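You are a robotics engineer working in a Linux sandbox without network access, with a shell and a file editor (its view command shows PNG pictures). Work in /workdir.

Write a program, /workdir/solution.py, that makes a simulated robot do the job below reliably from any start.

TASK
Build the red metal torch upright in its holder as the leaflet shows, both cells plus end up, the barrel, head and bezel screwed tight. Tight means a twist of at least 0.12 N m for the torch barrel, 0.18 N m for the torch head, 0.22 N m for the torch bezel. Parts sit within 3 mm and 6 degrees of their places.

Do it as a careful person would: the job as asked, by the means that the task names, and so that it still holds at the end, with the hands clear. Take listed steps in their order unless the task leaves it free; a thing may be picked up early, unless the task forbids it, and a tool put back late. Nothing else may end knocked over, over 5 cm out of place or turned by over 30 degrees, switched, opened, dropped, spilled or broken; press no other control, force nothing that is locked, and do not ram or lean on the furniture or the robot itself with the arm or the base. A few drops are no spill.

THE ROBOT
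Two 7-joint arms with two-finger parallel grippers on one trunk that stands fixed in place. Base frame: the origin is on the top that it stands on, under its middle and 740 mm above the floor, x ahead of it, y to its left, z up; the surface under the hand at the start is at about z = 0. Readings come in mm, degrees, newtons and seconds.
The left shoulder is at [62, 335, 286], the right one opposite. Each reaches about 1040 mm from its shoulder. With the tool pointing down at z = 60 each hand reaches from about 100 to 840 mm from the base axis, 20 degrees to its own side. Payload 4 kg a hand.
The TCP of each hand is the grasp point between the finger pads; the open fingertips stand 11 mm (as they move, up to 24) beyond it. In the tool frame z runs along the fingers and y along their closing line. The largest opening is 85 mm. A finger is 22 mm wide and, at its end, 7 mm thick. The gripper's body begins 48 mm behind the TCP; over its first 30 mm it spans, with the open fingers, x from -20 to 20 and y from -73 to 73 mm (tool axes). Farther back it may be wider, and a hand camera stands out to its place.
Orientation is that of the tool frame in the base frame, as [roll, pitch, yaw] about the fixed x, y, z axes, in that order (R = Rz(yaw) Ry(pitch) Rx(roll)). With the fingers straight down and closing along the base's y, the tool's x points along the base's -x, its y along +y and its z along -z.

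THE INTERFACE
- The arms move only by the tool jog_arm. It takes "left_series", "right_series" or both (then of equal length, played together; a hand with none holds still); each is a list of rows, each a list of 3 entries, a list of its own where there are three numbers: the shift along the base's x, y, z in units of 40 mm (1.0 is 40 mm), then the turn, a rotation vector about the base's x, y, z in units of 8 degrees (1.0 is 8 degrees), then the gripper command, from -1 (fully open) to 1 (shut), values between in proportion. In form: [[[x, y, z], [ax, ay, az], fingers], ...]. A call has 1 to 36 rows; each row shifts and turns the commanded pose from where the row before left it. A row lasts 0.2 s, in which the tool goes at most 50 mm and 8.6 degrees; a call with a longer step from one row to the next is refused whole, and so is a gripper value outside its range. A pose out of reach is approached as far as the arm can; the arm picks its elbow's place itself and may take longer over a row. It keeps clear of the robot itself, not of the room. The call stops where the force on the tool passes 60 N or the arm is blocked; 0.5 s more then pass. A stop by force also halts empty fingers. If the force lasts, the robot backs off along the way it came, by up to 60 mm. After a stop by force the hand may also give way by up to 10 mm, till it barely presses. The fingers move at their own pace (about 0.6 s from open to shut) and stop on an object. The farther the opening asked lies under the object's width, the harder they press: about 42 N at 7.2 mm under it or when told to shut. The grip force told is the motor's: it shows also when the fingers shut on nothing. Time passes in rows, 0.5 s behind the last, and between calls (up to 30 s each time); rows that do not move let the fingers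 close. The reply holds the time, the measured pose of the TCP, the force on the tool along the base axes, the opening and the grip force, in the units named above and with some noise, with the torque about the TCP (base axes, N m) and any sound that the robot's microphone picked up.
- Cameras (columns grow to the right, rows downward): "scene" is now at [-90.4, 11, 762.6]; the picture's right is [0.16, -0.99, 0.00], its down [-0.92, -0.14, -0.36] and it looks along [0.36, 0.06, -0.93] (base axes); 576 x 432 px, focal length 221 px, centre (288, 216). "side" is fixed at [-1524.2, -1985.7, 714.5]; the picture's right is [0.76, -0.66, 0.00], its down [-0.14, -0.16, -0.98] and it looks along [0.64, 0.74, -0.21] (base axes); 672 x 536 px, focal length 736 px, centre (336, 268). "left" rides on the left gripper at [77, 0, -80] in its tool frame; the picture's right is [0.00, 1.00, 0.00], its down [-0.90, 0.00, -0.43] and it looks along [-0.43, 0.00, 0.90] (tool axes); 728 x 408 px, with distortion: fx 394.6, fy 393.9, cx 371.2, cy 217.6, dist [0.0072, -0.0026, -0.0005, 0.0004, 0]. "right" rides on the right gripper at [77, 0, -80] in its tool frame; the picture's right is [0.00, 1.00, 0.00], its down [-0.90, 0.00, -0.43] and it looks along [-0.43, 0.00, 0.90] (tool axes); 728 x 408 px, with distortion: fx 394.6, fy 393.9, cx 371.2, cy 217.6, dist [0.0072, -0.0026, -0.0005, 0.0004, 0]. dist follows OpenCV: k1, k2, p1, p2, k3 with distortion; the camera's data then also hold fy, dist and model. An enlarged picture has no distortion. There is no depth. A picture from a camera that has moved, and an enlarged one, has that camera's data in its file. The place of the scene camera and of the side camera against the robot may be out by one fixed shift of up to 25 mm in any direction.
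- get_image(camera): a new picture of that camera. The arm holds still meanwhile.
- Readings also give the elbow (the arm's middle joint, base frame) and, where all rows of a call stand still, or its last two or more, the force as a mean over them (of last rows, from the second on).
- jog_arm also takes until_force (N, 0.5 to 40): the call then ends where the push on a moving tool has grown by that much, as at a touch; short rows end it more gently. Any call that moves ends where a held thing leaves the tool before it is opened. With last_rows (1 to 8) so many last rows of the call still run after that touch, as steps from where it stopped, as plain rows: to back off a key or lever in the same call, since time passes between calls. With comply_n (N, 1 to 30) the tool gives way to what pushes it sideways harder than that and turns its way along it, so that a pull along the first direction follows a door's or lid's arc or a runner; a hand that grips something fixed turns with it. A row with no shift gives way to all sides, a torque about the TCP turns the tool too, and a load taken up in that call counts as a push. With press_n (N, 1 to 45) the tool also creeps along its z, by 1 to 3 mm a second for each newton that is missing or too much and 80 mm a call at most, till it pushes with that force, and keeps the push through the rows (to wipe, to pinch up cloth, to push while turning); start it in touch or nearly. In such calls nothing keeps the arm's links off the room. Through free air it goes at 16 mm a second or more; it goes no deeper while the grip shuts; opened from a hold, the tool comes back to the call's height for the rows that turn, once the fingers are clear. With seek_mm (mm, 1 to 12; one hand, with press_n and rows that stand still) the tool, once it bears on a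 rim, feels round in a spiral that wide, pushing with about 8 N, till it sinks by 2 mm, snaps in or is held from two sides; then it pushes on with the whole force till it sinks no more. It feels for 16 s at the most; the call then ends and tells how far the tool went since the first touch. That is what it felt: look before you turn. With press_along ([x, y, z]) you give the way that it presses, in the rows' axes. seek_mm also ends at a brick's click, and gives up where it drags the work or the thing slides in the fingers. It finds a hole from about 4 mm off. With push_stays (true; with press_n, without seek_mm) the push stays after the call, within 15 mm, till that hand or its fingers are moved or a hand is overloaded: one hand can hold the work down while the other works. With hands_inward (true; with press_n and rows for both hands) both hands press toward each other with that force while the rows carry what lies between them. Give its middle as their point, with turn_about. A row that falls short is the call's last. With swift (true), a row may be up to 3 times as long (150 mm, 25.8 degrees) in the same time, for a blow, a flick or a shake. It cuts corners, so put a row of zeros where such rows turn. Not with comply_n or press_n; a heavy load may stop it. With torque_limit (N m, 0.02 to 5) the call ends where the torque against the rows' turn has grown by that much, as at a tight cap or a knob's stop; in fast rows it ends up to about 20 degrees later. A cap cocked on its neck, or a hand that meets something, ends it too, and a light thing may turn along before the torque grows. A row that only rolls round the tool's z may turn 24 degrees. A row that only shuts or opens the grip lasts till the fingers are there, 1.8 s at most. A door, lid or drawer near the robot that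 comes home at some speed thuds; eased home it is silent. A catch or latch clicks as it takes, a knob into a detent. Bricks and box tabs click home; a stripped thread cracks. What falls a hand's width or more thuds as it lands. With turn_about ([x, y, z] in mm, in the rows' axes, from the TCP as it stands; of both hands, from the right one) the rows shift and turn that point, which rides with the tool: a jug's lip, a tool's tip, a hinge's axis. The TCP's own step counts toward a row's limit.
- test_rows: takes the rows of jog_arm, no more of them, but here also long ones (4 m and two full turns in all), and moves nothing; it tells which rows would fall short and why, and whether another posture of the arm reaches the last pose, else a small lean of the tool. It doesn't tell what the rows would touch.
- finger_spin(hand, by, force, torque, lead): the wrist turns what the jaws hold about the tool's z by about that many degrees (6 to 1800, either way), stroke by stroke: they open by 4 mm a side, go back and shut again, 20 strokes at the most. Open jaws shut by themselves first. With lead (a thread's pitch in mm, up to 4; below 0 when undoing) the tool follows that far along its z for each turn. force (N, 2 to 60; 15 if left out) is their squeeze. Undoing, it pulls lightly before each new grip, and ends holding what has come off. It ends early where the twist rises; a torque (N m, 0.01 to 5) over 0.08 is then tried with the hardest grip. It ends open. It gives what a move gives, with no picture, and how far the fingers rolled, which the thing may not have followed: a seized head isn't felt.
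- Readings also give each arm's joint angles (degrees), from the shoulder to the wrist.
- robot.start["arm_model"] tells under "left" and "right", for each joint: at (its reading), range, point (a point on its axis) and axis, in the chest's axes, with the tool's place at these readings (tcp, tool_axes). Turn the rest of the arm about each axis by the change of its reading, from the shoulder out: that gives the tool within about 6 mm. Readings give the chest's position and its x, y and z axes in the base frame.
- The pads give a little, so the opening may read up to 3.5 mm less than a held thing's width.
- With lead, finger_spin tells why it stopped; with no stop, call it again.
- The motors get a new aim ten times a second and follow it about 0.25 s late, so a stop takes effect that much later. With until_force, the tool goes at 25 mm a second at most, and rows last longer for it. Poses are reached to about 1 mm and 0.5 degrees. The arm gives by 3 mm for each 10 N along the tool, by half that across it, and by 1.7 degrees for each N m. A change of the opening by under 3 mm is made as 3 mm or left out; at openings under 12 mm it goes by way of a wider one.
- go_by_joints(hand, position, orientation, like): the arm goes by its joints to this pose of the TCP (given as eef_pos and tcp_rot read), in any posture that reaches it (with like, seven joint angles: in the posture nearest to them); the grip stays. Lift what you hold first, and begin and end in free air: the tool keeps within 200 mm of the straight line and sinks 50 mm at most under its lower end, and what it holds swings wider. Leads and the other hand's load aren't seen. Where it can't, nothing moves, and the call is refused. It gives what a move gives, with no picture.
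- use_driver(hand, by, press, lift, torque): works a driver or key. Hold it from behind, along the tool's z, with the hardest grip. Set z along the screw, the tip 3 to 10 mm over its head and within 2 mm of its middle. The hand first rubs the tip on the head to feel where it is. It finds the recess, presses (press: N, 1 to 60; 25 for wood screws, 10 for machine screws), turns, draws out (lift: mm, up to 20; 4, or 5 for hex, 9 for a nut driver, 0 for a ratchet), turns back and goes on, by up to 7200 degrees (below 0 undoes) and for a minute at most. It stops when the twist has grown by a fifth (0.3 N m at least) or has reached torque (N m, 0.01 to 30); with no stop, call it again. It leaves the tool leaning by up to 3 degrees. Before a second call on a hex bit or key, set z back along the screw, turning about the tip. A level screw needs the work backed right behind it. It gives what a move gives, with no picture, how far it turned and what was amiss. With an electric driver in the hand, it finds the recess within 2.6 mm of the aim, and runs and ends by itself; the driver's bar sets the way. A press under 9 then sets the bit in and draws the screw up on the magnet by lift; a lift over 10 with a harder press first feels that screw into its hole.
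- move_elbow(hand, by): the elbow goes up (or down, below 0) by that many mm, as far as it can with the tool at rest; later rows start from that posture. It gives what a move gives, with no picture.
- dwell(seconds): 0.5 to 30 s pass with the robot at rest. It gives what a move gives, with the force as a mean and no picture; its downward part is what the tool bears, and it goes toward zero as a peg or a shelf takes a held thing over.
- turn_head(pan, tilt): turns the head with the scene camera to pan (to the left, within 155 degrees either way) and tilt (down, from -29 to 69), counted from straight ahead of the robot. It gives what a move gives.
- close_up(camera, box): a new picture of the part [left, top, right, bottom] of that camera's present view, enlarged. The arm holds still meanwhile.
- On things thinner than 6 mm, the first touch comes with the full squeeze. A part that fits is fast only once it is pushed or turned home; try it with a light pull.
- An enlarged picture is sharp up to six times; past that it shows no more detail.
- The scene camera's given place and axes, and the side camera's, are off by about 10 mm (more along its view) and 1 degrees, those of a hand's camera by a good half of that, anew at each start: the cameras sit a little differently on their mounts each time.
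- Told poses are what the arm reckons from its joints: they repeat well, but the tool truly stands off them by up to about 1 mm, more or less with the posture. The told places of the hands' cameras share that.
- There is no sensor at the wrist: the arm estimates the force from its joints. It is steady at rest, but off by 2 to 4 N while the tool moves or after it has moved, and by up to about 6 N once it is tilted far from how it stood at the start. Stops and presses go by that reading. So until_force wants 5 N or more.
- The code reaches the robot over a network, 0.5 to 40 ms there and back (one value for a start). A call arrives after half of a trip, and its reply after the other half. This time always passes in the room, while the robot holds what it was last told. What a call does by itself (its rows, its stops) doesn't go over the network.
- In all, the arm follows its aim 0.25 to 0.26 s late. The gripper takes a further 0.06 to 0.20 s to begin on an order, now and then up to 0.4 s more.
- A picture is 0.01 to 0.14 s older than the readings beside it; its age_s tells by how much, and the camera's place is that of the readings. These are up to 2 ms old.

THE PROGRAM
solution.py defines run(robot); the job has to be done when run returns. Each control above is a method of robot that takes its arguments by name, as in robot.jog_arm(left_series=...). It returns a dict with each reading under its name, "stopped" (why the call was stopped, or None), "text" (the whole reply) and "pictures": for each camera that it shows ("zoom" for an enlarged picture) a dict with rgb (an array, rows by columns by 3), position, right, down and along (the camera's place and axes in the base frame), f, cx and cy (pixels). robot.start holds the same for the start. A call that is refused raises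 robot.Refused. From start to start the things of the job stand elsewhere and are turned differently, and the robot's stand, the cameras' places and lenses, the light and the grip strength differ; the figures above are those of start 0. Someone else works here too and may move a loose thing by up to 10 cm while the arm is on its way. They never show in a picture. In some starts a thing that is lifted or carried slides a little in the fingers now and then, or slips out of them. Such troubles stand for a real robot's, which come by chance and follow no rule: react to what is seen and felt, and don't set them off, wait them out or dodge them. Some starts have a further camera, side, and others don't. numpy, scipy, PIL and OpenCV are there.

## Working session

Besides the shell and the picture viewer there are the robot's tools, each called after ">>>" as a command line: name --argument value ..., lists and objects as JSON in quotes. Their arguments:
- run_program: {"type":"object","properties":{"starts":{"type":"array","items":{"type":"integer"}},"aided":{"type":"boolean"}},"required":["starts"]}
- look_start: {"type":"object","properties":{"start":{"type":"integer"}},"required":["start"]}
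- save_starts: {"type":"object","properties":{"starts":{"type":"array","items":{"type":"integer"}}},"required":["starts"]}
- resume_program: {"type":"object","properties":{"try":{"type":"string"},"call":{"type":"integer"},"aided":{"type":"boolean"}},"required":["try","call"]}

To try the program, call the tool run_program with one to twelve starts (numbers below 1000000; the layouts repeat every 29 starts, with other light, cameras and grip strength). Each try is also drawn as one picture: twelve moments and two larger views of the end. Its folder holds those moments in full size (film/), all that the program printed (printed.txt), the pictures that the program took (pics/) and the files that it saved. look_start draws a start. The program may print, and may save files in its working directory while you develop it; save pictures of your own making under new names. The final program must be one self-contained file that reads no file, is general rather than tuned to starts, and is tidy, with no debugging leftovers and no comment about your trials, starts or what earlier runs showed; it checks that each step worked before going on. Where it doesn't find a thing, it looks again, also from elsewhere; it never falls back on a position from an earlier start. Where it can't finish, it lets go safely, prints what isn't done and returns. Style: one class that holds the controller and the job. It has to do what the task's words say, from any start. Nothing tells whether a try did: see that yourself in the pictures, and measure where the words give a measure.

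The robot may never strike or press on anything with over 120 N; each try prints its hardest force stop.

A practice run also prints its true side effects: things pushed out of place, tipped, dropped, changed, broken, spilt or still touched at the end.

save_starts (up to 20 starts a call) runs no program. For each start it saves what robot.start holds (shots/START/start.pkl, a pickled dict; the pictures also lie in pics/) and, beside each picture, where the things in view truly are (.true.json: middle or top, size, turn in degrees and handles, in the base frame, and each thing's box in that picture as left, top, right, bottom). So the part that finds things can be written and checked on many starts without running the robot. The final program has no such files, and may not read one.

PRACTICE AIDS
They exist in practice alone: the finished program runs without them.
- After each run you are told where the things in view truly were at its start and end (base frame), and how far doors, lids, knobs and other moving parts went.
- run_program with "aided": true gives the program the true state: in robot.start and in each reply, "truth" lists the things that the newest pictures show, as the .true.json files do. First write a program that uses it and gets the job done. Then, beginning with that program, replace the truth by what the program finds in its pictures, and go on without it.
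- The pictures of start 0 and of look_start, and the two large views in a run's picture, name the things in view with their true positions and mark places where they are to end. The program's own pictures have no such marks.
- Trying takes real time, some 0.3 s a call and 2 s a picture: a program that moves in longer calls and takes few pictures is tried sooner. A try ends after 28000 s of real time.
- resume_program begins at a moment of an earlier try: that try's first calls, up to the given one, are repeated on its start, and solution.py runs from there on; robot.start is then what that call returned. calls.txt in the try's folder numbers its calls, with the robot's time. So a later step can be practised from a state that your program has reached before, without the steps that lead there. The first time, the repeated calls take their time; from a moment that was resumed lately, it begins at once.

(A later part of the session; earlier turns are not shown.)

```bash
cd /workdir/dev; cat p3a_find.py p3b_grip.py
```

```text
# ---------------------------------------------------------------- finding the parts by their colours

PITCH = 1.5
PLANE = 12.0
# For each material: its tints against the mat's, and how widely they spread.
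COLOURS = {
    "m": ((0.02, 0.01, -0.15), (0.06, 0.04, 0.30)),  # mat
    "b": ((0.23, 0.24, -0.20), (0.09, 0.05, 0.25)),  # blue
    "n": ((0.00, 0.18, -0.45), (0.25, 0.08, 0.35)),  # navy
    "c": ((0.49, 0.10, 0.35), (0.05, 0.04, 0.28)),  # cream
    "k": ((0.20, 0.09, -1.40), (0.20, 0.09, 0.45)),  # black
    "w": ((0.46, 0.16, 0.35), (0.05, 0.04, 0.25)),  # white
    "g": ((0.58, -0.30, 0.20), (0.12, 0.28, 0.30)),  # gold
    "r": ((1.60, 0.16, -1.05), (0.40, 0.08, 0.38)),  # red
    "l": ((0.32, 0.13, 0.10), (0.04, 0.03, 0.10)),  # clear
    "o": ((0.40, -0.45, -0.35), (0.25, 0.35, 0.40)),  # gold that mirrors the mat
    "x": ((0.44, 0.15, 0.05), (0.07, 0.04, 0.40)),  # silver
}


def evidence(rgb, tint):
    """For each material, how much likelier it makes these colours than mat or clutter do (a logarithm)."""
    t, odds = tints(rgb) - tint, {}
    for material, (mean, spread) in COLOURS.items():
        off = ((t - np.float32(mean)) / np.float32(spread)) ** 2
        odds[material] = np.minimum(np.exp(-0.5 * off.sum(-1)) * 0.15 / np.prod(spread), 8)
    # Red metal may mirror or lie in deep shade; gold and the lens may shine.
    odds["r"] = np.maximum(odds["r"], 5 * ((t[..., 0] > 0.62) & (np.abs(t[..., 1] - 0.13) < 0.19)))
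    odds["g"] = np.maximum(odds["g"], 8 * (rgb[..., :2].min(-1) > 240))
    odds["l"] = np.maximum(odds["l"], odds["x"] / 4)
    return np.log((0.3 + np.array([odds[material] for material in MATERIALS])) / (1 + odds["m"] / 2))


def likeness(picture, thing, tint, others=()):
    """The evidence that the picture's colours give for the thing at its pose: the mean, and one that favours small patches."""
    ball = np.random.default_rng(0).uniform(-1, 1, (1500, 3)) * [RADIUS[thing.name], RADIUS[thing.name], HEIGHT[thing.name] / 2]
    points = on_axis(thing, 0.5) + ball @ thing.R.T
    pixels, materials = project(picture, points), pierce(thing, picture.at[None], unit(points - picture.at))
    seen = (materials > 0) & in_frame(picture, pixels) & ~screened(picture.at, points, picture.screens)
    for other in others:
        seen &= pierce(other, points, unit(picture.at - points)) == 0
    if seen.sum() < 30:
        return 0.0, 0.0
    materials = materials[seen]
    odds = evidence(sample(picture.rgb, pixels[None, seen])[0], tint)[materials, np.arange(len(materials))]
    return odds.mean(), np.average(odds, weights=np.bincount(materials)[materials] ** -0.6)


def resting(name, lie, spin, middle=(0, 0, 0)):
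    """A part on the bench with its axis turned from upright by lie, toward the heading spin."""
    thing = thing_at(name, np.zeros(3), turns(UP, spin) @ turns([0, 1, 0], lie))
    return changed(thing, at=np.r_[(middle - on_axis(thing, 0.5))[:2], -lowest(thing)])


def lies(name):
    """How far from upright the part's axis may come to rest."""
    return 0, {"reflector": 56, "head": 81}.get(name, 90), 180


def end_for_end(thing):
    if on_end(thing):
        return changed(thing, at=on_axis(thing, 1), R=thing.R @ turns([0, 1, 0], 180))
    return spun(thing, 180)


def spins(name, lie):
    sides = PIECES[name][0].sides
    return range(0, 360 if lie % 180 else 180 if name == "holder" else 360 // sides if sides else 1, 15)


@functools.lru_cache(maxsize=None)
def stencil(name, lie, spin, slant, height):
    """A resting part and a rim of mat round it, seen from above its x axis and cast on the level PLANE.

    Gives a sample of places (in steps of PITCH), their materials, and the area that each stands for."""
    thing = resting(name, lie, spin)
    eye = height * np.array([np.tan(np.radians(slant)), 0, 1])
    middle = eye + (on_axis(thing, 0.5) - eye) * (height - PLANE) / (height - on_axis(thing, 0.5)[2])
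    pitch = PITCH * (2 if span(name) > 40 else 1)
    steps = np.arange(-1, 1, pitch / (1.5 * span(name) + 8)) * (1.5 * span(name) + 8)
    places = np.c_[tuple(grid(steps, steps, [0]))] + middle
    met = pierce(thing, eye[None], unit(places - eye), 0.9)
    away = pitch * ndimage.distance_transform_edt(met.reshape(len(steps), -1) == 0).ravel()
    chosen = np.random.default_rng(0).permutation(np.flatnonzero((away == 0) | (np.abs(away - 5.2) < 3)))
    return places[chosen[:600], :2] / PITCH, met[chosen[:600]].astype(int), pitch ** 2 * max(len(chosen) / 600, 1)


def spot_things(picture, kinds):
    """The resting parts of these kinds (name, lie) that the picture shows.

    Each has a 'fit', the mean evidence on it, lessened where its colours go on beyond it."""
    tint, reach = mat_tint(picture.rgb), picture.at[2]
    if tint is None:
        return []
    steps = np.arange(-reach - 120, reach + 120, PITCH)
    plane = np.stack(np.meshgrid(picture.at[0] + steps, picture.at[1] + steps, [PLANE], indexing="ij"), -1)[:, :, 0]
    pixels = project(picture, plane)
    shown = in_frame(picture, pixels, 2)
    coarse = shown[::3, ::3].copy()
    coarse[coarse] = ~screened(picture.at, plane[::3, ::3][coarse], picture.screens + [0, 0, 0, 2])
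    shown &= np.kron(coarse, np.ones((3, 3), bool))[:len(steps), :len(steps)]
    rgb = sample(cv2.GaussianBlur(picture.rgb, (0, 0), 0.3 * picture.focal[0] / reach + 0.1), pixels)[shown]
    odds, mat = np.zeros((len(MATERIALS),) + shown.shape, np.float32), np.zeros(shown.shape, np.float32)
    odds[:, shown], mat[shown] = evidence(rgb, tint), is_mat(tints(rgb) - tint)
    away = plane[..., :2] - picture.at[:2]
    seeds = (cv2.blur(shown - mat, (35, 35)) > 0.12) & (cv2.blur(mat, (75, 75)) > 0.08) & shown
    seeds = 2 * np.argwhere((seeds & (np.linalg.norm(away, axis=2) < reach))[::2, ::2])
    tiles = (seeds // int(reach / 8 / PITCH)) @ [1000, 1]
    height, found = int(1.3 ** round(np.log(reach) / np.log(1.3))), []
    for tile in np.unique(tiles):
        cells = seeds[tiles == tile] @ [len(steps), 1]
        x, y = -away.reshape(-1, 2)[cells].mean(0)
        azimuth, slant = np.degrees(np.arctan2(y, x)), np.degrees(np.arctan2(np.hypot(x, y), reach))
        turn = turns(UP, azimuth)[:2, :2].T
        for name, lie in kinds:
            tried = []
            for spin in spins(name, lie):
                places, materials, area = stencil(name, lie, spin, 5 * round(slant / 5), height)
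                offsets = np.round(places @ turn).astype(int) @ [len(steps), 1]
                weights, index = np.where(materials, 1, 0.4), offsets + materials * shown.size
                few = cells[np.argsort(-odds.take(cells[:, None] + index[:50], mode="clip") @ weights[:50])[:10]]
                scores = odds.take(few[:, None] + index, mode="clip") @ weights * area
                tried.append((scores.max(), spin, few[scores.argmax()], offsets, materials))
            score, spin, cell, offsets, materials = max(tried, key=lambda entry: entry[0])
            body, rim, materials = cell + offsets[materials > 0], cell + offsets[materials == 0], materials[materials > 0]
            seen = shown.take(body, mode="clip").mean()
            fit = odds.take(body + materials * shown.size, mode="clip").mean() / max(seen, 0.8)
            if fit > 0.4 and seen > 0.6 and mat.take(rim, mode="clip").mean() > 0.25:
                thing = resting(name, lie, spin + azimuth, plane.reshape(-1, 3)[cell])
                found.append((score, changed(thing, fit=fit), body, rim, np.bincount(materials) / len(body)))
    claimed, kept = np.zeros(shown.shape, bool), []
    for _, thing, body, rim, shares in sorted(found, key=lambda entry: -entry[0]):
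        if claimed.take(body, mode="clip").mean() < 0.4:
            own = np.zeros(shown.shape, np.uint8)
            own.put(body, 1, mode="clip")
            claimed |= (cv2.morphologyEx(own, cv2.MORPH_CLOSE, disc(4)) > 0) & (odds[np.flatnonzero(shares)].max(0) > 0)
            alike = odds[np.flatnonzero(shares > 0.25)].max(0) > 0.3
            kept.append((thing, rim[(alike | ~shown).take(rim, mode="clip")], len(rim)))
    return [changed(thing, fit=thing.fit * (1 - (1 - 0.6 * claimed.take(beyond, mode="clip")).sum() / count) ** 2)
            for thing, beyond, count in kept]


def shows(picture, thing):
    """Whether the thing's place is in the picture, unscreened and seen steeply enough to be spotted."""
    middle = on_axis(thing, 0.5)
    return bool(in_frame(picture, project(picture, middle), 20) and unit(picture.at - middle)[2] > 0.73
                and not screened(picture.at, middle[None], picture.screens + [0, 0, 0, 3])[0])


def apart(a, b):
    return np.linalg.norm((on_axis(a, 0.5) - on_axis(b, 0.5))[:2])


def gather(pictures, kinds):
    """The parts that the pictures agree on, surest first; 'fit' is the mean over the pictures that show their place."""
    groups = []
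    for thing in sorted((t for picture in pictures for t in spot_things(picture, kinds)), key=lambda t: -t.fit):
        group = next((g for g in groups if g[0].name == thing.name and apart(g[0], thing) < 22
                      and g[0].R[:, 2] @ thing.R[:, 2] > 0.9), None)
        groups.append([thing]) if group is None else group.append(thing)
    things = []
    for group in groups:
        fits, chances = [t.fit for t in group], sum(shows(picture, group[0]) for picture in pictures)
        shift = np.average([on_axis(t, 0.5) for t in group], 0, fits) - on_axis(group[0], 0.5)
        things.append(changed(group[0], at=group[0].at + shift, fit=sum(fits) / (max(chances, len(fits)) + 0.5)))
    return sorted(things, key=lambda t: -t.fit)


AS_LAID_OUT = [(name, 0) for name in PIECES] + [("barrel", 90)]


# ---------------------------------------------------------------- the bench

CELL = 4.0
TALLEST = 280.0
BENCH = np.stack(np.meshgrid(np.arange(-360, 720, CELL), np.arange(-1000, 1000, CELL), [0.0], indexing="ij"), -1)[:, :, 0]
LEVELS = np.arange(0, TALLEST, 2 * CELL)
LEAFLET = Record(half=210.0, deep=193.0, slope=np.radians(54))


def bench_view(picture):
    """For each cell of the bench: whether the picture shows it, whether as bare mat and whether as paper."""
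    pixels, tint = project(picture, BENCH), mat_tint(picture.rgb)
    shown = in_frame(picture, pixels, 3) & (tint is not None)
    shown[shown] = ~screened(picture.at, BENCH[shown], picture.screens + [0, 0, 0, 3])
    t = sample(tints(picture.rgb) - (0 if tint is None else tint), pixels)
    return shown, shown & is_mat(t), shown & (np.abs(t[..., :2] - (0.47, 0.12)).max(-1) < 0.1) & (t[..., 2] > -0.1)


def find_leaflets(bare, paper):
    """The leaflets' lower edges, from the share of pictures that show each cell as mat and as paper.

    Each is given as its middle and axes: toward its back, along the edge, up."""
    side, found = np.float32(paper - bare), []
    offsets = np.stack(np.meshgrid(*[np.arange(-62, 63) * CELL] * 2, [0.0], indexing="ij"), -1)[:, :, 0]
    best, heading = np.full(side.shape, -1.0), np.zeros(side.shape)
    for yaw in range(360):
        back, along, _ = np.moveaxis(offsets @ turns(UP, yaw), -1, 0)
        within = np.abs(along) < LEAFLET.half
        edge = np.clip(back / CELL, -1, 1) * (np.abs(back) < 14) * within
        ends = np.where(within, 1, -1) * (np.abs(np.abs(along) - LEAFLET.half) < 24) * (np.abs(back - 10) < 10)
        kernel = 0.7 * edge / np.abs(edge).sum() + 0.3 * ends / np.abs(ends).sum()
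        score = cv2.filter2D(side, -1, np.float32(kernel), borderType=cv2.BORDER_CONSTANT)
        heading[score > best], best = yaw, np.maximum(best, score)
    while best.max() > 0.55:
        cell = np.unravel_index(best.argmax(), best.shape)
        found.append(Record(at=BENCH[cell], R=turns(UP, heading[cell]), fit=best.max()))
        best[np.linalg.norm(BENCH - BENCH[cell], axis=-1) < 1.8 * LEAFLET.half] = 0
    return found


def leaflet_distance(points, leaflet):
    """Signed distance to the wedge under a leaflet, or a little less."""
    back, along, up = np.moveaxis((points - leaflet.at) @ leaflet.R, -1, 0)
    face = up * np.cos(LEAFLET.slope) - back * np.sin(LEAFLET.slope)
    sides = np.stack([face, np.abs(along) - LEAFLET.half, back - LEAFLET.deep])
    return np.maximum(np.hypot(*np.maximum(sides[:2], 0)) + np.minimum(sides.max(0), 0), sides[2])


# ---------------------------------------------------------------- the steps, and how the parts are gripped

PLATE = 8.0
LEAD = 1.5
THREAD = 1080.0
FIRM = 0.7
TRIES = 16
# For each part in the leaflet's order: the height of its foot where it is let go and where it then rests, the part
# that it is aimed by, and the least twist (N m) that makes it tight. Of the two cells, the upper one is listed.
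STEPS = [Record(name=name, let_go=let_go, rest=rest, guide=guide, twist=twist) for name, let_go, rest, guide, twist in (
    ("cap", 8, 8, "holder", 0), ("barrel", 34.5, 34.5, "cap", 0.12), ("cell", 108, 89, "barrel", 0),
    ("led", 141, 140, "barrel", 0), ("head", 140, 139.5, "led", 0.18), ("reflector", 159.5, 157.5, "head", 0),
    ("lens", 177, 175, "reflector", 0), ("bezel", 173, 172.5, "lens", 0.22))]
GRIP_HEIGHT = {"cap": 15.5, "barrel": 86, "cell": 39, "led": 4.5, "head": 21, "reflector": 18, "lens": 3.5, "bezel": 4}
TURN_HEIGHT = {"barrel": 98, "head": 30.5, "bezel": 13}
SLANTS = (-50, -35, -20, 0, 15, 28, 40)
TILT_COST = {tilt: 1.5 * abs(tilt) + 20 * (tilt < 0) for tilt in (0, 12, 24, -12, 36, -24, 48, -36)}


def grip_opening(name):
    """What the fingers are told to shut to: delicate parts get a light grip."""
    return WIDTH[name] - 5 if name in ("reflector", "lens") else 0


def across(thing):
    """The part's width between the fingers."""
    return WIDTH[thing.name] if on_end(thing) else 2 * RADIUS[thing.name]


def convincing(seen):
    """Whether the edges and colours that were measured are those of the part. A standing barrel mirrors the mat."""
    if seen.name == "barrel" and upright(seen):
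        return seen.fit > 0.48
    return seen.likeness > -0.2 and seen.fit + 0.15 * min(seen.likeness, 1) > 0.6


def sits_at(seen, seat):
    return apart(seen, seat) < 4 and -6 < seen.at[2] - seat.at[2] < 2.5 and lean_of(seen) < (3 if seen.name == "led" else 5)


def grips_on(thing):
    """Grips, best first, with the tool tilted from the part's axis; the tool's point 'pad' is on that axis at 'height'."""
    tip, grips = tip_length(WIDTH[thing.name] - 2), []
    if on_end(thing):
        for tilt, cost in TILT_COST.items():
            sine = np.sin(np.radians(tilt))
            x = -np.clip(25 * sine, -6, 6)
            rise = (11 - abs(x)) * abs(sine)
            height = GRIP_HEIGHT[thing.name] + rise if upright(thing) else min(HEIGHT[thing.name] - 0.5, 40) - rise
            grips.append(Record(tilt=tilt if upright(thing) else tilt % 360 - 180, pad=np.array([x, 0, tip]),
                                height=height, cost=cost))
    else:
        for side, slant, share, floor in zip(*grid((1, -1), SLANTS, (0.6, 0.75, 0.4), (3, 8))):
            sine, cosine = np.abs([np.sin(np.radians(slant)), np.cos(np.radians(slant))])
            depth = max(4, (on_axis(thing, share)[2] - lowest(thing) - floor - 11 * sine) / cosine)
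            grips.append(Record(tilt=side * (lean_of(thing) + slant), pad=np.array([0, 0, tip - depth]),
                                height=share * HEIGHT[thing.name],
                                cost=abs(slant + 35) / 2 + 10 * (side < 0) + 200 * abs(share - 0.6) + 6 * floor))
    return sorted(grips, key=lambda grip: grip.cost)


def turning_grips(name):
    """Grips for screwing, best first, with the part's widest band in the middle of the pads."""
    pad = np.array([0, 0, tip_length(WIDTH[name] - 2) - 12])
    return [Record(tilt=tilt, pad=pad, height=TURN_HEIGHT[name], cost=cost) for tilt, cost in TILT_COST.items()]


def azimuths(thing, grip):
    """The sides of the part from which it can be gripped."""
    if not on_end(thing):
        return np.array([0.0 if grip.tilt > 0 else 180.0])
    return np.arange(30.0, 390, 60 if thing.name == "cap" else 15)


def tool_poses(thing, grip, sides):
    R = thing.R @ tool_frame(sides, grip.tilt)
    return thing.at + grip.height * thing.R[:, 2] - R @ grip.pad, R


def into_frame(p, R, thing):
    return changed(thing, at=R.T @ (thing.at - p), R=R.T @ thing.R)


def out_of_frame(p, R, thing):
    return changed(thing, at=p + R @ thing.at, R=R @ thing.R)


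def filling(thing):
    """Balls (x, y, z, radius) along the thing's axis."""
    radius, height = RADIUS[thing.name], HEIGHT[thing.name]
    end = min(0.7 * radius / height, 0.5)
    return np.array([[*on_axis(thing, share), radius] for share in np.linspace(end, 1 - end, int(height / radius) + 1)])


def level_heading(R):
    """The level direction toward the camera's side of a tool that closes level."""
    return unit(np.cross(UP, R[..., 1]))
```

```bash
cd /workdir/dev; cat p4_ctl.py
```

```text
# ---------------------------------------------------------------- the job

class TorchJob:
    def __init__(self, robot):
        self.robot = robot
        self.state = robot.start
        self.rng = np.random.default_rng(0)
        self.arms = {h: arm_from(robot.start["arm_model"][h], np.array(robot.start["chest position"])) for h in HANDS}
        self.opening = {h: 85.0 for h in HANDS}
        self.load = {h: None for h in HANDS}
        self.lens, self.correction = {}, {h: np.zeros(6) for h in HANDS}
        for hand in HANDS:
            lens, (p, R) = picture_from(robot.start["pictures"][hand]), self.pose(hand)
            lens.at, lens.axes = R.T @ (lens.at - p), R.T @ lens.axes
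            self.lens[hand] = lens
        self.fixed = list(MAST)
        for arm in self.arms.values():
            x, y, z = arm.shoulder
            self.fixed += [cylinder((x, y, 0), (x, y, z), 48), cylinder((x - 36, y, 0), (x - 36, y, 110), 32)]
        self.room = None
        self.bulk = None
        self.views = []
        self.leaflets = []
        self.things = []
        self.stack = []
        self.tint = {}
        self.last_seen = {}
        self.holder = None
        self.setbacks = 0

    # ------------------------------------------------------------ readings and moves

    def call(self, control, **arguments):
        try:
            reply = getattr(self.robot, control)(**arguments)
        except self.robot.Refused as refusal:
            raise Setback("%s was refused: %s" % (control, refusal))
        if "left_eef_pos" in reply:
            self.state = reply
        return reply

    def pose(self, hand):
        return (np.array(self.state[hand + "_eef_pos"], float),
                Rotation.from_euler("xyz", self.state[hand + "_tcp_rot"], degrees=True).as_matrix())

    def joints(self, hand):
        return np.array(self.state[hand + "_joint angles"], float)

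    def width(self, hand):
        return float(self.state[hand + "_grip_width"])

    def jog(self, hand, steps, **options):
        """Plays (shift, turn) steps; returns why the arm stopped early, or None."""
        fingers = float(np.clip(1 - self.opening[hand] / 42.5, -1, 1))
        rows = [[[float(v) / 40 for v in shift], [float(v) / 8 for v in turn], fingers] for shift, turn in steps]
        for first in range(0, len(rows), 36):
            stopped = self.call("jog_arm", **{hand + "_series": rows[first:first + 36]}, **options)["stopped"]
            if stopped:
                return stopped
        return None

    def move(self, hand, p, R=None, step=20.0, **options):
        """A straight move of the TCP, in rows of at most step."""
        at, frame = self.pose(hand)
        turn = Rotation.from_matrix((frame if R is None else R) @ frame.T).as_rotvec(degrees=True)
        n = int(max(1, np.ceil(np.linalg.norm(p - at) / step), np.ceil(np.linalg.norm(turn) / 6)))
        return self.jog(hand, [((p - at) / n, turn / n)] * n, **options)

    def set_fingers(self, hand, opening):
        self.opening[hand] = float(np.clip(opening, 0, 85))
        self.jog(hand, [(np.zeros(3), np.zeros(3))])

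    # ------------------------------------------------------------ keeping clear

    def robot_balls(self, hand, q=None, width=None):
        """Balls (x, y, z, radius) that fill this arm and its hand."""
        p, R, points, _ = forward(self.arms[hand], self.joints(hand) if q is None else q)
        width = self.width(hand) if width is None else width
        tool, (centres, radii) = np.vstack([finger_balls(width), body_balls(width)]), link_balls(points)
        return np.vstack([np.c_[tool[:, :3] @ R[0].T + p, tool[:, 3]], np.c_[centres[0], radii]])

    def screens(self, hand, q=None, width=None):
        """Balls for all of the robot that may stand between this hand's camera (or the head's) and the bench."""
        balls = [np.c_[c[:3] + np.linspace(-1, 1, int(2.5 * c[6] / c[7]) + 2)[:, None] * max(c[6] - c[7] / 2, 0) * c[3:6],
                       np.full(int(2.5 * c[6] / c[7]) + 2, 1.05 * c[7])] for c in self.fixed if c[7] < 100]
        for h in HANDS:
            own = self.robot_balls(h, q, width) if h == hand else self.robot_balls(h)
            balls.append(np.delete(own, len(finger_balls(0)), 0) if h == hand else own)
        return np.vstack(balls)

    def solids(self, skip=()):
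        return [c for thing in self.things if not any(thing is s for s in skip) for c in thing_cylinders(thing)]

    def room_distance(self, points):
        """Distance to the walls and to the bulky things on the bench."""
        low, high = self.room
        walls = np.minimum(points[..., :2] - low, high - points[..., :2]).min(-1)
        if self.bulk is None:
            return np.minimum(walls, points[..., 2] - TALLEST)
        index = np.round((points - BENCH[0, 0]) / [CELL, CELL, 2 * CELL]).astype(int)
        index = np.clip(index, 0, np.array(self.bulk.shape) - 1)
        above = np.maximum(points[..., 2] - (self.bulk.shape[2] - 1) * 2 * CELL, 0)
        bulk = self.bulk[index[..., 0], index[..., 1], index[..., 2]] + above
        return np.min([walls, bulk] + [leaflet_distance(points, leaflet) + 3 for leaflet in self.leaflets], 0)

    def clearance(self, hand, q, width, touch=(), load=None, other=PARKED, margin=0):
        """The room to spare round the arm in each posture (below 0: too close), with the other arm in its posture.

        The fingers may be at the things in touch; the hand and its load keep the margin besides."""
        spare = np.full(len(q), -1e3)
        good = ~np.isnan(q[:, 0])
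        if not good.any():
            return spare
        p, R, points, _ = forward(self.arms[hand], q[good])

        def placed(balls):
            return np.float32(p[:, None] + balls[:, :3] @ R.transpose(0, 2, 1)), balls[:, 3]

        def gap(a, ra, b, rb):
            return (np.linalg.norm(a[:, :, None] - b[:, None], axis=-1) - ra[:, None] - rb).min((1, 2))

        (body, rb), (links, rl) = placed(body_balls(width)), link_balls(points)
        tips, rt = placed(finger_balls(width) if load is None else np.vstack([finger_balls(width), load]))
        other = self.robot_balls(OTHER[hand], other)[len(finger_balls(0)):]
        links, upper = np.float32(links), slice(0, 5)
        gaps = [gap(body, rb, links[:, upper], rl[upper]) - 15, gap(tips, rt, links[:, upper], rl[upper]) - 15,
                gap(body[:, [0, 8, 14]], rb[[0, 8, 14]], links[:, 7:12], rl[7:12]) - 20]
        for centres, radii, reserve, solids, floor in ((tips, rt, 1 + margin, self.solids(touch), 50 if touch else 0),
                                                       (body, rb, 4 + margin, self.solids(), 0),
                                                       (links[:, 3:], rl[3:], 12, self.solids(), 0)):
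            near = np.minimum(cylinder_distance(centres, solids), self.room_distance(centres) - 3)
            near = np.minimum(near, cylinder_distance(centres, self.fixed) - 10)
            gaps += [(np.minimum(near, centres[..., 2] + floor) - radii).min(1) - reserve,
                     gap(centres, radii, np.float32(other[None, :, :3]), other[:, 3]) - 25]
        spare[good] = np.min(gaps, 0)
        return spare

    def route(self, hand, goal):
        """Postures from the present one to the goal with clear straight lines in joint space between them."""
        arm, ends = self.arms[hand], np.array([self.joints(hand), goal])
        spare = functools.partial(self.clearance, hand, width=self.width(hand), load=self.load_balls(hand),
                                  other=self.joints(OTHER[hand]), margin=10)
        at_ends, weights = spare(ends), np.array([1, 1, 1, 1, 0.7, 0.7, 0.3])

        def advance(a, b):
            """How far the arm gets from a toward b, and whether that is all the way."""
            line = np.linspace(a, b, int(np.abs((b - a) * weights).max() / 1.5) + 2)
            need = np.minimum(0, (at_ends - 2 + 0.25 * np.abs(line[:, None] - ends).max(2)).min(1))
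            for first in range(0, len(line), 24):
                blocked = np.flatnonzero(spare(line[first:first + 24]) < need[first:first + 24])
                if len(blocked):
                    return line[max(first + blocked[0] - 3, 0)], False
            return b, True

        def grow(paths, target):
            nearest = min(paths, key=lambda path: np.linalg.norm((path[-1] - target) * weights))
            reached, whole = advance(nearest[-1], target)
            paths.append(nearest + [reached])
            return whole

        def aim(tries):
            shares = self.rng.random(7) if tries % 3 else self.rng.random()
            scatter = self.rng.normal(0, 8 + tries / 8, 7) - self.rng.random() * np.array([0, 25, 0, 20, 0, 0, 0])
            return np.clip(ends[0] + shares * (goal - ends[0]) + scatter, arm.low + 10, arm.high - 10)

        if advance(*ends)[1]:
            return [goal]
        trees = [[[end]] for end in ends]
        p, R, _, _ = forward(arm, ends)
        for tree, raised in zip(trees, follow(arm, ends, p + 100 * UP, R, 6)):
            if not np.isnan(raised[0]):
                grow(tree, raised)
        for tries in range(500):
            grow(trees[tries % 2], aim(tries))
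            if grow(trees[1 - tries % 2], trees[tries % 2][-1][-1]):
                break
        else:
            raise Setback("no clear way for the %s arm" % hand)
        path = trees[0][-1] + trees[1][-1][-2::-1]
        for _ in range(3):
            path = [q for a, b in zip(path, path[1:]) for q in np.linspace(a, b, 3, endpoint=False)] + [path[-1]]
            short, k = [path[0]], 0
            while k < len(path) - 1:
                k = next((n for n in range(len(path) - 1, k + 1, -1) if advance(path[k], path[n])[1]), k + 1)
                short.append(path[k])
            path = short[::-1]
        return path[-2::-1]

    def travel(self, hand, goal):
        """Takes the arm through free air to this posture, in pieces that are nearly straight for the tool too."""
        arm = self.arms[hand]
        if np.abs(goal - self.joints(hand)).max() < 0.5:
            return
        for target in self.route(hand, goal):
            start = self.joints(hand)
            ends = forward(arm, np.linspace(start, target, 3))[0]
            pieces = int(np.sqrt(np.linalg.norm(ends[1] - (ends[0] + ends[2]) / 2) / 35)) + 1
            for q in np.linspace(start, target, pieces + 1)[1:]:
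                p, R, _, _ = forward(arm, q)
                reply = self.call("go_by_joints", hand=hand, position=p[0].tolist(), like=q.tolist(),
                                  orientation=Rotation.from_matrix(R[0]).as_euler("xyz", degrees=True).tolist())
                if reply["stopped"]:
                    raise Setback("the %s arm was stopped: %s" % (hand, reply["stopped"]))

    def travel_to_any(self, hand, goals):
        """Travels to the first of these postures that can be reached; returns its index."""
        for index, goal in enumerate(goals[:5]):
            try:
                self.travel(hand, goal)
                return index
            except Setback as setback:
                print(setback)
                if self.load[hand] and not self.holding(hand):
                    raise
        raise Setback("the %s arm reaches none of the poses" % hand)

    def parked(self, hand):
        return np.abs(self.joints(hand) - PARKED).max() < 10

    def park(self, hand):
        """Stands the arm up over its own base, above the other arm's work."""
        if not self.parked(hand):
            self.travel_to_any(hand, [PARKED + [0, lean, 0, 0, 0, 0, 0] for lean in (0, 6, -6)])

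    def take_turn(self, hand):
        """Gives the bench to this hand."""
        self.park(OTHER[hand])

    # ------------------------------------------------------------ cameras

    def camera_at(self, hand, p, R):
        """The hand's camera with the tool at this pose."""
        lens = self.lens[hand]
        return shifted_camera(changed(lens, at=p + R @ lens.at, axes=R @ lens.axes), self.correction[hand])

    def corrected(self, picture):
        """The picture with the camera where it is now known to sit."""
        camera = shifted_camera(picture.told, self.correction[picture.hand])
        return changed(picture, at=camera.at, axes=camera.axes)

    def snap(self, hand, point=None, radius=None):
        """A picture from the hand's camera: all of its view, or enlarged round a point."""
        if point is None:
            shot = self.call("get_image", camera=hand)["pictures"][hand]
        else:
            camera = self.camera_at(hand, *self.pose(hand))
            size = np.array(camera.rgb.shape[1::-1])
            half = size * np.clip(1.1 * camera.focal[1] * radius / ((point - camera.at) @ camera.axes[:, 2]) / size[1],
                                  1 / 12, 0.45)
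            middle = np.clip(project(camera, point), half, size - half)
            box = np.r_[np.ceil(middle - half), np.floor(middle + half)].astype(int).tolist()
            shot = self.call("close_up", camera=hand, box=box)["pictures"]["zoom"]
        told = picture_from(shot)
        told = changed(told, hand=hand, screens=self.screens(hand))
        return self.corrected(changed(told, told=told))

    # ------------------------------------------------------------ the bench

    def find_room(self):
        """The arms keep over the bench or where the robot already stood, for walls may adjoin it."""
        self.call("turn_head", pan=0, tilt=69)
        mat = np.zeros(BENCH.shape[:2], bool)
        for shot in (self.robot.start["pictures"]["scene"], self.call("get_image", camera="scene")["pictures"]["scene"]):
            picture = picture_from(shot)
            pixels, t = project(picture, BENCH), tints(picture.rgb)
            mat |= is_mat(sample(t - mat_tint(picture.rgb), pixels)) & in_frame(picture, pixels)
        self.stood = np.vstack([self.robot_balls(h) for h in HANDS] + [[*MAST[2][:3], 70]])
        self.set_room(mat, 15)

    def set_room(self, mat, doubt):
        seen = BENCH[cv2.morphologyEx(np.uint8(mat), cv2.MORPH_OPEN, disc(3)) > 0][:, :2]
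        self.bench = np.percentile(seen, [0.3, 99.7], axis=0)
        low = np.minimum(self.bench[0] + doubt, (self.stood[:, :2] - self.stood[:, 3:]).min(0) - 16)
        high = np.maximum(self.bench[1] - doubt, (self.stood[:, :2] + self.stood[:, 3:]).max(0) + 16)
        self.room = (low, high)

    def lookouts(self, hand, heights=(430, 520), count=500):
        """Random clear postures from which the hand's camera looks down on the bench."""
        side = np.sign(self.arms[hand].shoulder[1])
        eye = np.c_[self.rng.uniform(-60, 480, count), side * self.rng.uniform(-150, 800, count),
                    self.rng.uniform(*heights, count)]
        R = tool_frame(self.rng.uniform(-180, 180, count), self.rng.uniform(5, 35, count))
        q = inverse(self.arms[hand], eye - R @ self.lens[hand].at, R, self.rng.normal(0, 12, count))
        return q[self.clearance(hand, q, 85, margin=12) > 3]

    def cover(self, hand, spots, wanted, enough):
        """Yields pictures from lookouts, chosen one by one to show as much as possible of what is still wanted."""
        self.set_fingers(hand, 85)
        q = self.lookouts(hand)
        shown = np.zeros((len(q), len(spots)), bool)
        for k, (p, R) in enumerate(zip(*forward(self.arms[hand], q)[:2])):
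            camera = self.camera_at(hand, p, R)
            steep = unit(camera.at - spots)[:, 2] > 0.8
            shown[k] = in_frame(camera, project(camera, spots), 25) & steep
            shown[k, shown[k]] = ~screened(camera.at, spots[shown[k]], self.screens(hand, q[k], 85) + [0, 0, 0, 8])
        while len(q):
            gain = shown @ wanted
            k = np.argmax(gain / (1 + np.abs(q - self.joints(hand)).max(1) / 500))
            if gain[k] < enough:
                return
            try:
                self.take_turn(hand)
                self.travel(hand, q[k])
            except Setback as setback:
                print(setback)
            else:
                wanted[shown[k]] *= 0.25
                yield self.snap(hand)
            q, shown = np.delete(q, k, 0), np.delete(shown, k, 0)

    def survey(self):
        """Looks over the bench with both hands' cameras."""
        x, y = grid(np.arange(max(self.bench[0, 0], -80), min(self.bench[1, 0], 440), 30),
                    np.arange(max(self.bench[0, 1], -720), min(self.bench[1, 1], 820), 30))
        spots = np.c_[x, y, 0 * x]
        spots = spots[cylinder_distance(spots + 20 * UP, self.fixed) > 15]
        wanted = np.ones(len(spots))
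        for hand in HANDS:
            own = np.sign(self.arms[hand].shoulder[1]) * spots[:, 1] > -30
            mine = wanted * own if hand == HANDS[0] else wanted
            for picture in self.cover(hand, spots, mine, 22):
                self.views.append(picture)
            wanted = np.where(own, mine, wanted)

    def take_stock(self):
        """Finds the leaflets, the parts and whatever else stands on the bench in the survey's pictures."""
        pictures = [self.corrected(picture) for picture in self.views]
        shown, bare, paper = np.array([bench_view(picture) for picture in pictures]).swapaxes(0, 1)
        self.set_room(bare.any(0), 0)
        count = np.maximum(shown.sum(0), 1)
        self.leaflets = [leaflet for leaflet in find_leaflets(bare.sum(0) / count, paper.sum(0) / count)
                         if self.on_bench(leaflet.at + 40 * leaflet.R[:, 0], 0)]
        backs = [(leaflet.at + LEAFLET.deep * leaflet.R[:, 0])[:2] for leaflet in self.leaflets]
        self.bench = np.percentile(np.vstack([self.bench, *backs]), [0, 100], axis=0)
        self.things = []
        for thing in self.plausible(gather(pictures, AS_LAID_OUT)):
            if len(self.named(thing.name)) < 1 + (thing.name == "cell") and not self.taken(thing):
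                self.things.append(thing)
        for thing in self.things:
            self.raise_onto_plate(thing)
        for hand in HANDS:
            tints_seen = [mat_tint(picture.rgb) for picture in pictures if picture.hand == hand]
            self.tint[hand] = np.median([tint for tint in tints_seen if tint is not None], 0)
        self.map_bulk(pictures, shown, bare)

    def raise_onto_plate(self, thing):
        """A part that stands over the plate of the holder or of the peg stands on it."""
        for plate in self.named("holder") + self.named("peg"):
            piece, offset = PIECES[plate.name][0], (thing.at - plate.at) @ plate.R
            if thing.name in GRIP_HEIGHT and upright(thing) and (
                    np.abs(offset[:2] / [1, piece.stretch]) < WIDTH[plate.name] / 2).all():
                thing.at[2] = PLATE

    def on_bench(self, points, margin):
        return ((points[..., :2] > self.bench[0] + margin) & (points[..., :2] < self.bench[1] - margin)).all(-1)

    def named(self, name):
        return [thing for thing in self.things if thing.name == name]

    def plausible(self, things):
        return [thing for thing in things if thing.fit > 0.3 and self.on_bench(thing.at, 0)
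                and cylinder_distance(on_axis(thing, 0.5), self.fixed) > 0
                and all(leaflet_distance(thing.at * [1, 1, 0], leaflet) > 0 for leaflet in self.leaflets)]

    def taken(self, thing):
        """Whether a known thing is already where this one seems to be. The barrel may be on the peg."""
        return any(apart(thing, other) < 22 and {thing.name, other.name} != {"barrel", "peg"} for other in self.things)

    def map_bulk(self, pictures, shown, bare):
        """Carves the room that other things take up: every ray that ends on the mat or on a known part is free."""
        free = np.zeros(BENCH.shape[:2] + (len(LEVELS) + 1,), bool)
        free[..., -1] = True
        known = np.vstack([filling(thing) for thing in self.things] + [[0, 0, -100, 0]]) + [0, 0, 0, 9]
        for picture, seen, through in zip(pictures, shown, bare.copy()):
            through[seen] |= screened(picture.at, BENCH[seen], known)
            through = cv2.morphologyEx(np.uint8(through), cv2.MORPH_CLOSE, disc(1))
            eye = (picture.at - BENCH[0, 0])[1::-1] / CELL
            for k, z in enumerate(LEVELS[LEVELS < picture.at[2] - 60]):
                scale = 1 - z / picture.at[2]
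                shrink = np.c_[scale * np.eye(2), (1 - scale) * eye]
                free[..., k] |= cv2.warpAffine(through, shrink, through.shape[::-1], flags=cv2.INTER_NEAREST) > 0
        foot = self.on_bench(BENCH, 12) & ~free[..., 0] & (cylinder_distance(BENCH + 20 * UP, self.fixed) > 25)
        mapped = np.zeros_like(foot)
        for leaflet in self.leaflets:
            back, along, _ = np.moveaxis((BENCH - leaflet.at) @ leaflet.R, -1, 0)
            mapped |= (back > -60) & (np.abs(along) < LEAFLET.half + np.where(back < 40, 50, 8))
        tall = cv2.dilate(cv2.morphologyEx(np.uint8(foot & ~mapped), cv2.MORPH_OPEN, disc(28 / CELL)), disc(40 / CELL))
        low = cv2.dilate(cv2.morphologyEx(np.uint8(foot & shown.any(0)), cv2.MORPH_OPEN, disc(12 / CELL)), disc(2))
        height = np.where(mapped, 0, np.maximum(tall * TALLEST, low * 60.0))
        taken = ~free & (np.r_[LEVELS, TALLEST] < height[..., None])
        self.bulk = np.float32(ndimage.distance_transform_edt(~taken, (CELL, CELL, 2 * CELL))) - CELL

    def vantages(self, hand, point, radius, distance, tilts=(-5, 35), count=400):
        """Clear postures, nearest first, from which the hand's camera has a free view of a ball round the point."""
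        lens, width = self.lens[hand], self.width(hand)
        R = tool_frame(self.rng.uniform(-180, 180, count), self.rng.uniform(*tilts, count))
        sight = unit(np.c_[self.rng.uniform(-0.25, 0.25, count), self.rng.uniform(-0.25, 0.1, count), np.ones(count)])
        reach = self.rng.uniform(*distance, count)[:, None]
        p = point - np.einsum("nij,nj->ni", R, lens.at + reach * sight @ lens.axes.T)
        q = inverse(self.arms[hand], p, R, self.rng.normal(0, 15, count))
        q = q[self.clearance(hand, q, width, load=self.load_balls(hand), margin=15) > 3]
        q = q[np.argsort(np.abs(q - self.joints(hand)).max(1))]
        return np.array([posture for posture in q if self.sees(hand, posture, width, point, radius)]).reshape(-1, 7)

    def sees(self, hand, q, width, point, radius):
        p, R, _, _ = forward(self.arms[hand], q)
        camera = self.camera_at(hand, p[0], R[0])
        rim = point + radius * np.array([(0, 0), (1, 0), (0, 1), (-1, 0), (0, -1)]) @ camera.axes[:, :2].T
        return in_frame(camera, project(camera, rim), 8).all() and not screened(
            camera.at, rim, self.screens(hand, q, width)).any()
```

```bash
cd /workdir/dev; cat p5_man.py
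```

```text
    # ------------------------------------------------------------ measuring

    def pictures_of(self, hand, thing, count):
        """Enlarged pictures of the thing from this many different sides."""
        self.take_turn(hand)
        middle, radius = on_axis(thing, 0.6), (45 if thing.name == "holder" else span(thing.name)) + 8
        pictures, taken = [], []
        for tilts, distance in (((0, 30), (170, 230)), ((-30, 0), (150, 220)), ((10, 45), (130, 190)),
                                ((-30, 10), (130, 180)), ((-10, 30), (130, 300)))[:count]:
            q = self.vantages(hand, middle, radius, distance, tilts, 700)
            if not len(q):
                q = self.vantages(hand, middle, radius, (130, 300), (-30, 50), 1500)
            p, R, _, _ = forward(self.arms[hand], q)
            sides = np.hstack([R[:, :, 1], 2 * unit(p + R @ self.lens[hand].at - middle)])
            alike = (sides @ np.array(taken).T).max(1) if taken else 0
            order = np.argsort(alike + np.abs(q - self.joints(hand)).max(1) / 250)
            taken.append(sides[order[self.travel_to_any(hand, q[order])]])
            pictures.append(self.snap(hand, middle, radius + 10))
        return pictures

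    def around(self, thing):
        """What may hide a part of the thing."""
        others = [other for other in self.things if other is not thing and np.linalg.norm(other.at - thing.at) < 200]
        return others + [self.held(hand) for hand in HANDS if self.load[hand]]

    def calibrate(self, hand, holder):
        """Finds how the hand's camera really sits, from views of the holder from all round it."""
        self.correction[hand], found = fit_mount(self.pictures_of(hand, holder, 5), holder, self.around(holder))
        holder.at, holder.R = found.at, found.R

    def held(self, hand):
        return out_of_frame(*self.pose(hand), self.load[hand])

    def measure(self, hand, thing, search, doubt=(5, 0.6, 0.01)):
        """The thing's pose as an enlarged picture from here shows it."""
        picture, others = self.snap(hand, on_axis(thing, 0.7), span(thing.name) + search + 3), self.around(thing)
        seen = best_fit(picture, thing, doubt, search, others)
        seen.likeness = likeness(picture, seen, self.tint[hand], others)[0]
        log('   measure', thing.name, seen.at - thing.at, 'lean %.1f fit %.2f like %.2f' % (lean_of(seen), seen.fit, seen.likeness))
        keep(picture, [seen], others)
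        return seen

    def judge(self, pictures, guess, search, others):
        """The pose that the pictures show, sought from this guess, with a 'merit' to set against other guesses."""
        seen = joint_fit(pictures, guess, search, others)
        seen.likeness, patches = np.mean([likeness(picture, seen, self.tint[picture.hand], others) for picture in pictures], 0)
        seen.merit = seen.fit + 0.4 * patches - 0.12 * max(abs(lowest(seen) - lowest(guess)) - 2, 0)
        log('      guess %.0f -> lean %.0f low %.1f fit %.2f like %.2f patches %.2f merit %.2f' % (lean_of(guess), lean_of(seen), lowest(seen), seen.fit, seen.likeness, patches, seen.merit))
        return seen

    def study(self, thing, search=12):
        """The thing's pose, from the hand that sees it from three sides. On the bench it may be any way up."""
        for hand in sorted(HANDS, key=lambda h: self.parked(h) * 150 + abs(np.linalg.norm(self.arms[h].shoulder - thing.at) - 450)):
            try:
                pictures = self.pictures_of(hand, thing, 3)
            except Setback as setback:
                print(setback)
                continue
            judge = functools.partial(self.judge, pictures, search=search, others=self.around(thing))
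            found = [judge(thing)]
            found[0].merit += 0.15
            if apart(thing, self.holder) > 15:
                found.append(judge(end_for_end(thing)))
                if not any(map(convincing, found)) and max(seen.likeness for seen in found) > 0:
                    found += [judge(resting(thing.name, lie, spin, on_axis(thing, 0.5)))
                              for lie in lies(thing.name) for spin in spins(thing.name, lie)[::2 if lie % 180 else 24]]
            seen = max(found, key=lambda seen: seen.merit)
            log('   study', thing.name, seen.at, seen.at - thing.at, 'lean %.1f fit %.2f like %.2f' % (lean_of(seen), seen.fit, seen.likeness), truth_of(self, thing.name))
            for picture in pictures: keep(picture, [seen], self.around(thing))  # dev
            return seen
        raise Setback("no hand gets a good view of the %s" % thing.name)

    def confirm(self, thing):
        """Studies a loose thing and keeps it in mind at its true pose, or forgets it if it is not there."""
        seen = self.study(thing)
        if convincing(seen):
            thing.at, thing.R, thing.studied = seen.at, seen.R, True
            if abs(lean_of(seen) - 90) > 87.5:
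                thing.R = Rotation.align_vectors(UP * np.sign(seen.R[2, 2]), seen.R[:, 2])[0].as_matrix() @ seen.R
        else:
            self.forget(thing)
        return convincing(seen)

    def loose_parts(self, name):
        return [thing for thing in self.named(name) if not any(thing is part for part in self.stack)]

    def forget(self, thing):
        self.things = [other for other in self.things if other is not thing]
        self.last_seen[thing.name] = on_axis(thing, 0.5)

    def look_round(self, picture, lost=None):
        """Notes the parts that the picture shows in new places. A lost part may lie any way up."""
        tall = [filling(thing) + [0, 0, 0, 4] for thing in self.things if on_axis(thing, 1)[2] > 70]
        picture = changed(picture, screens=np.vstack([picture.screens, *tall]))
        for thing in self.plausible(spot_things(picture, AS_LAID_OUT + [(lost, lie) for lie in lies(lost)[1:] if lost])):
            if thing.fit > 0.6 and thing.name in GRIP_HEIGHT and not self.taken(thing):
                log('   new place', thing.name, thing.at, lean_of(thing), thing.fit)
                keep(picture, [thing])
                self.raise_onto_plate(thing)
                self.things.append(changed(thing, studied=False))

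    def find(self, step):
        """A loose part for this step. If none is known, it is sought where it was last seen, on the torch and all over."""
        name = step.name

        def known():
            while self.loose_parts(name):
                thing = self.loose_parts(name)[0]
                if getattr(thing, "studied", upright(thing)) or self.confirm(thing):
                    return True
            return False

        for radius in (140, 320, 2000, 2000):
            if known():
                break
            spots = BENCH[::8, ::8].reshape(-1, 3)
            spots = spots[self.on_bench(spots, 10) & (cylinder_distance(spots + 20 * UP, self.fixed) > 15)]
            away = np.linalg.norm((spots - self.last_seen.get(name, self.holder.at))[:, :2], axis=1)
            spots, wanted = spots[away < radius], np.exp(-away[away < radius] / 400)
            if radius > 320:
                self.things.append(changed(self.seat(step, step.rest), studied=False))
            for hand in sorted(HANDS, key=lambda h: np.linalg.norm(self.arms[h].shoulder - spots.mean(0))):
                pictures = self.cover(hand, spots, wanted, min(4, wanted.sum() / 12))
                while not known() and (picture := next(pictures, None)):
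                    self.look_round(picture, name)
        if not known():
            raise Setback("the %s is nowhere to be seen" % name)
        return self.loose_parts(name)[0]

    # ------------------------------------------------------------ planning grips

    def descent_room(self, hand, q, low, R, hover, opening, touch, load):
        """The room to spare as the hand goes from each posture to hover above low, and then straight down."""
        arm = self.arms[hand]
        spare, over = np.full(len(q), 1e3), low + hover[:, None] * UP
        start = forward(arm, np.nan_to_num(q))[0]
        for p, carrying in ((over, load), (low, None), ((low + over) / 2, None), ((start + over) / 2, load),
                            ((3 * low + over) / 4, None), ((start + 3 * over) / 4, load)):
            q = follow(arm, np.where(spare[:, None] > 0, q, np.nan), p, R)
            spare = np.minimum(spare, self.clearance(hand, q, opening, touch, carrying))
        return spare

    def approaches(self, hand, grip, thing, hovers, opening, touch, look=True):
        """Ways to bring the hand down to its grip on the thing, each from a posture that looks at it as well as may be."""
        arm = self.arms[hand]
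        sides, swivel = grid(azimuths(thing, grip), (0, -25, 25, -50, 50, -75, 75))
        low, R = tool_poses(thing, grip, sides)
        fits = self.clearance(hand, inverse(arm, low, R, swivel), opening, touch) > -6
        fits = np.flatnonzero(np.isin(sides, sides[fits]))
        if not len(fits):
            return []
        index, hover = grid(fits, hovers)
        low, R, swivel = (values[index.astype(int)] for values in (low, R, swivel))
        load, heading = filling(into_frame(low[0], R[0], thing)), level_heading(R)
        high = low + (max(hovers) + 15) * UP
        eye = high + R @ self.lens[hand].at - on_axis(thing, 0.5 + 0.5 * round(thing.R[2, 2]) * on_end(thing))
        lean = np.degrees(np.arctan2((R[:, :, 2] * heading).sum(1), -R[:, 2, 2]))
        back = (eye * heading).sum(1) - eye[:, 2] * np.tan(np.radians(np.clip(0, 12 - lean, 20 - lean)))
        for skimp in (0, 0.5, 1) if look else (0,):
            q = inverse(arm, high - look * (1 - skimp) * np.clip(back, -60, 80)[:, None] * heading, R, swivel)
            spare = self.clearance(hand, q, opening, touch[:1], load) - 4
            k = np.flatnonzero(spare > 0)
            if len(k):
                spare[k] = np.minimum(spare[k], self.descent_room(hand, q[k], low[k], R[k], hover[k], opening, touch, load))
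            if (spare > 0).any():
                break
        cost = (np.maximum(8 - spare, 0) * 4 + np.maximum(15 - joint_room(arm, q), 0) + np.abs(swivel) / 5 + 80 * skimp
                + (max(hovers) - hover) / 4 + self.rng.random(len(q)) * 5 * min(self.setbacks, 6))
        return [Record(q=q[k], low=low[k], R=R[k], cost=cost[k], hover=hover[k], opening=opening)
                for k in np.flatnonzero(spare > 0)]

    def plan_carry(self, thing, goals, touch=()):
        """The best hand, grip and approaches to take the thing to one of the goals, on what is in touch or on the bench."""
        best, width, lifts = None, across(thing), (60,) if thing.at[2] > 4 and upright(thing) else (60, 20)
        beside = [thing] + self.stack * int(apart(thing, self.holder) < 30)
        for grip in grips_on(thing):
            for hand in HANDS if best is None or grip.cost + 20 < best.cost else ():
                picks = next(filter(None, (self.approaches(hand, grip, thing, lifts, width + gap, beside)
                                           for gap in (14, 7))), [])
                for goal in goals if picks else ():
                    hover = max([on_axis(t, 1)[2] - goal.at[2] for t in touch], default=25) + 12
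                    puts = self.approaches(hand, grip, goal, [hover], width + 7, [thing, *touch], bool(touch))
                    for pick in picks if puts else ():
                        costs = [put.cost + np.abs(put.q - pick.q).max() / 8 for put in puts]
                        cost = (grip.cost + pick.cost + min(costs) + np.abs(pick.q - self.joints(hand)).max() / 12
                                + 3 * (width + 14 - pick.opening) + getattr(goal, "cost", 0))
                        if best is None or cost < best.cost:
                            best = Record(cost=cost, hand=hand, grip=grip, pick=pick, beside=beside, goal=goal,
                                          puts=[puts[k] for k in np.argsort(costs)])
                    if puts:
                        break
        return best

    def free_places(self, thing, room):
        """Places on the bench with this much room round them, well apart, the handiest for the work first."""
        places = BENCH[::4, ::4].reshape(-1, 3)
        places = places[self.on_bench(places, room + 30) & (places[:, 0] > 0) & (places[:, 0] < 440)]
        near = np.minimum(cylinder_distance(places + 5 * UP, self.solids([thing]) + self.fixed),
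                          self.room_distance(places + 5 * UP) - 25)
        shoulders = np.array([arm.shoulder[:2] for arm in self.arms.values()])
        awkward = [np.maximum(np.abs(np.linalg.norm(points[..., None, :2] - shoulders, axis=-1) - 460) - 120, 0)
                   for points in (places, self.holder.at)]
        cost = ((awkward[0] + awkward[1]).min(1) + np.linalg.norm(places - self.holder.at, axis=1) / 5
                - np.minimum(near, room + 40) + np.maximum(150 - cylinder_distance(places, self.fixed), 0))
        chosen = []
        for place in places[near > room][np.argsort(cost[near > room])]:
            if len(chosen) < 8 and all(np.linalg.norm(place - other) > 70 for other in chosen):
                chosen.append(place)
        return chosen

    def plan_halfway(self, thing, seat, touch):
        """A carry that leaves the thing on the bench where it is easier to take on from."""
        name, others = thing.name, self.things
        stands = [resting(name, 0, 0, place) for place in self.free_places(thing, RADIUS[name] + 25)]
        try:
            self.things = [other for other in others if other is not thing]
            stands = [stand for stand in stands if self.plan_carry(stand, [seat], touch)][:4]
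        finally:
            self.things = others
        plan = self.plan_carry(thing, stands)
        if plan is None and not upright(thing):
            # A short part is let go leaning toward upright, so that it can only tip that way.
            goals = [resting(name, 90 if HEIGHT[name] > 45 else 78, spin, place)
                     for place in self.free_places(thing, span(name) + 15)[:3] for spin in range(0, 360, 45)]
            plan = self.plan_carry(thing, [goal for goal in goals if self.plan_carry(goal, stands[:2])][:6])
        return plan
```

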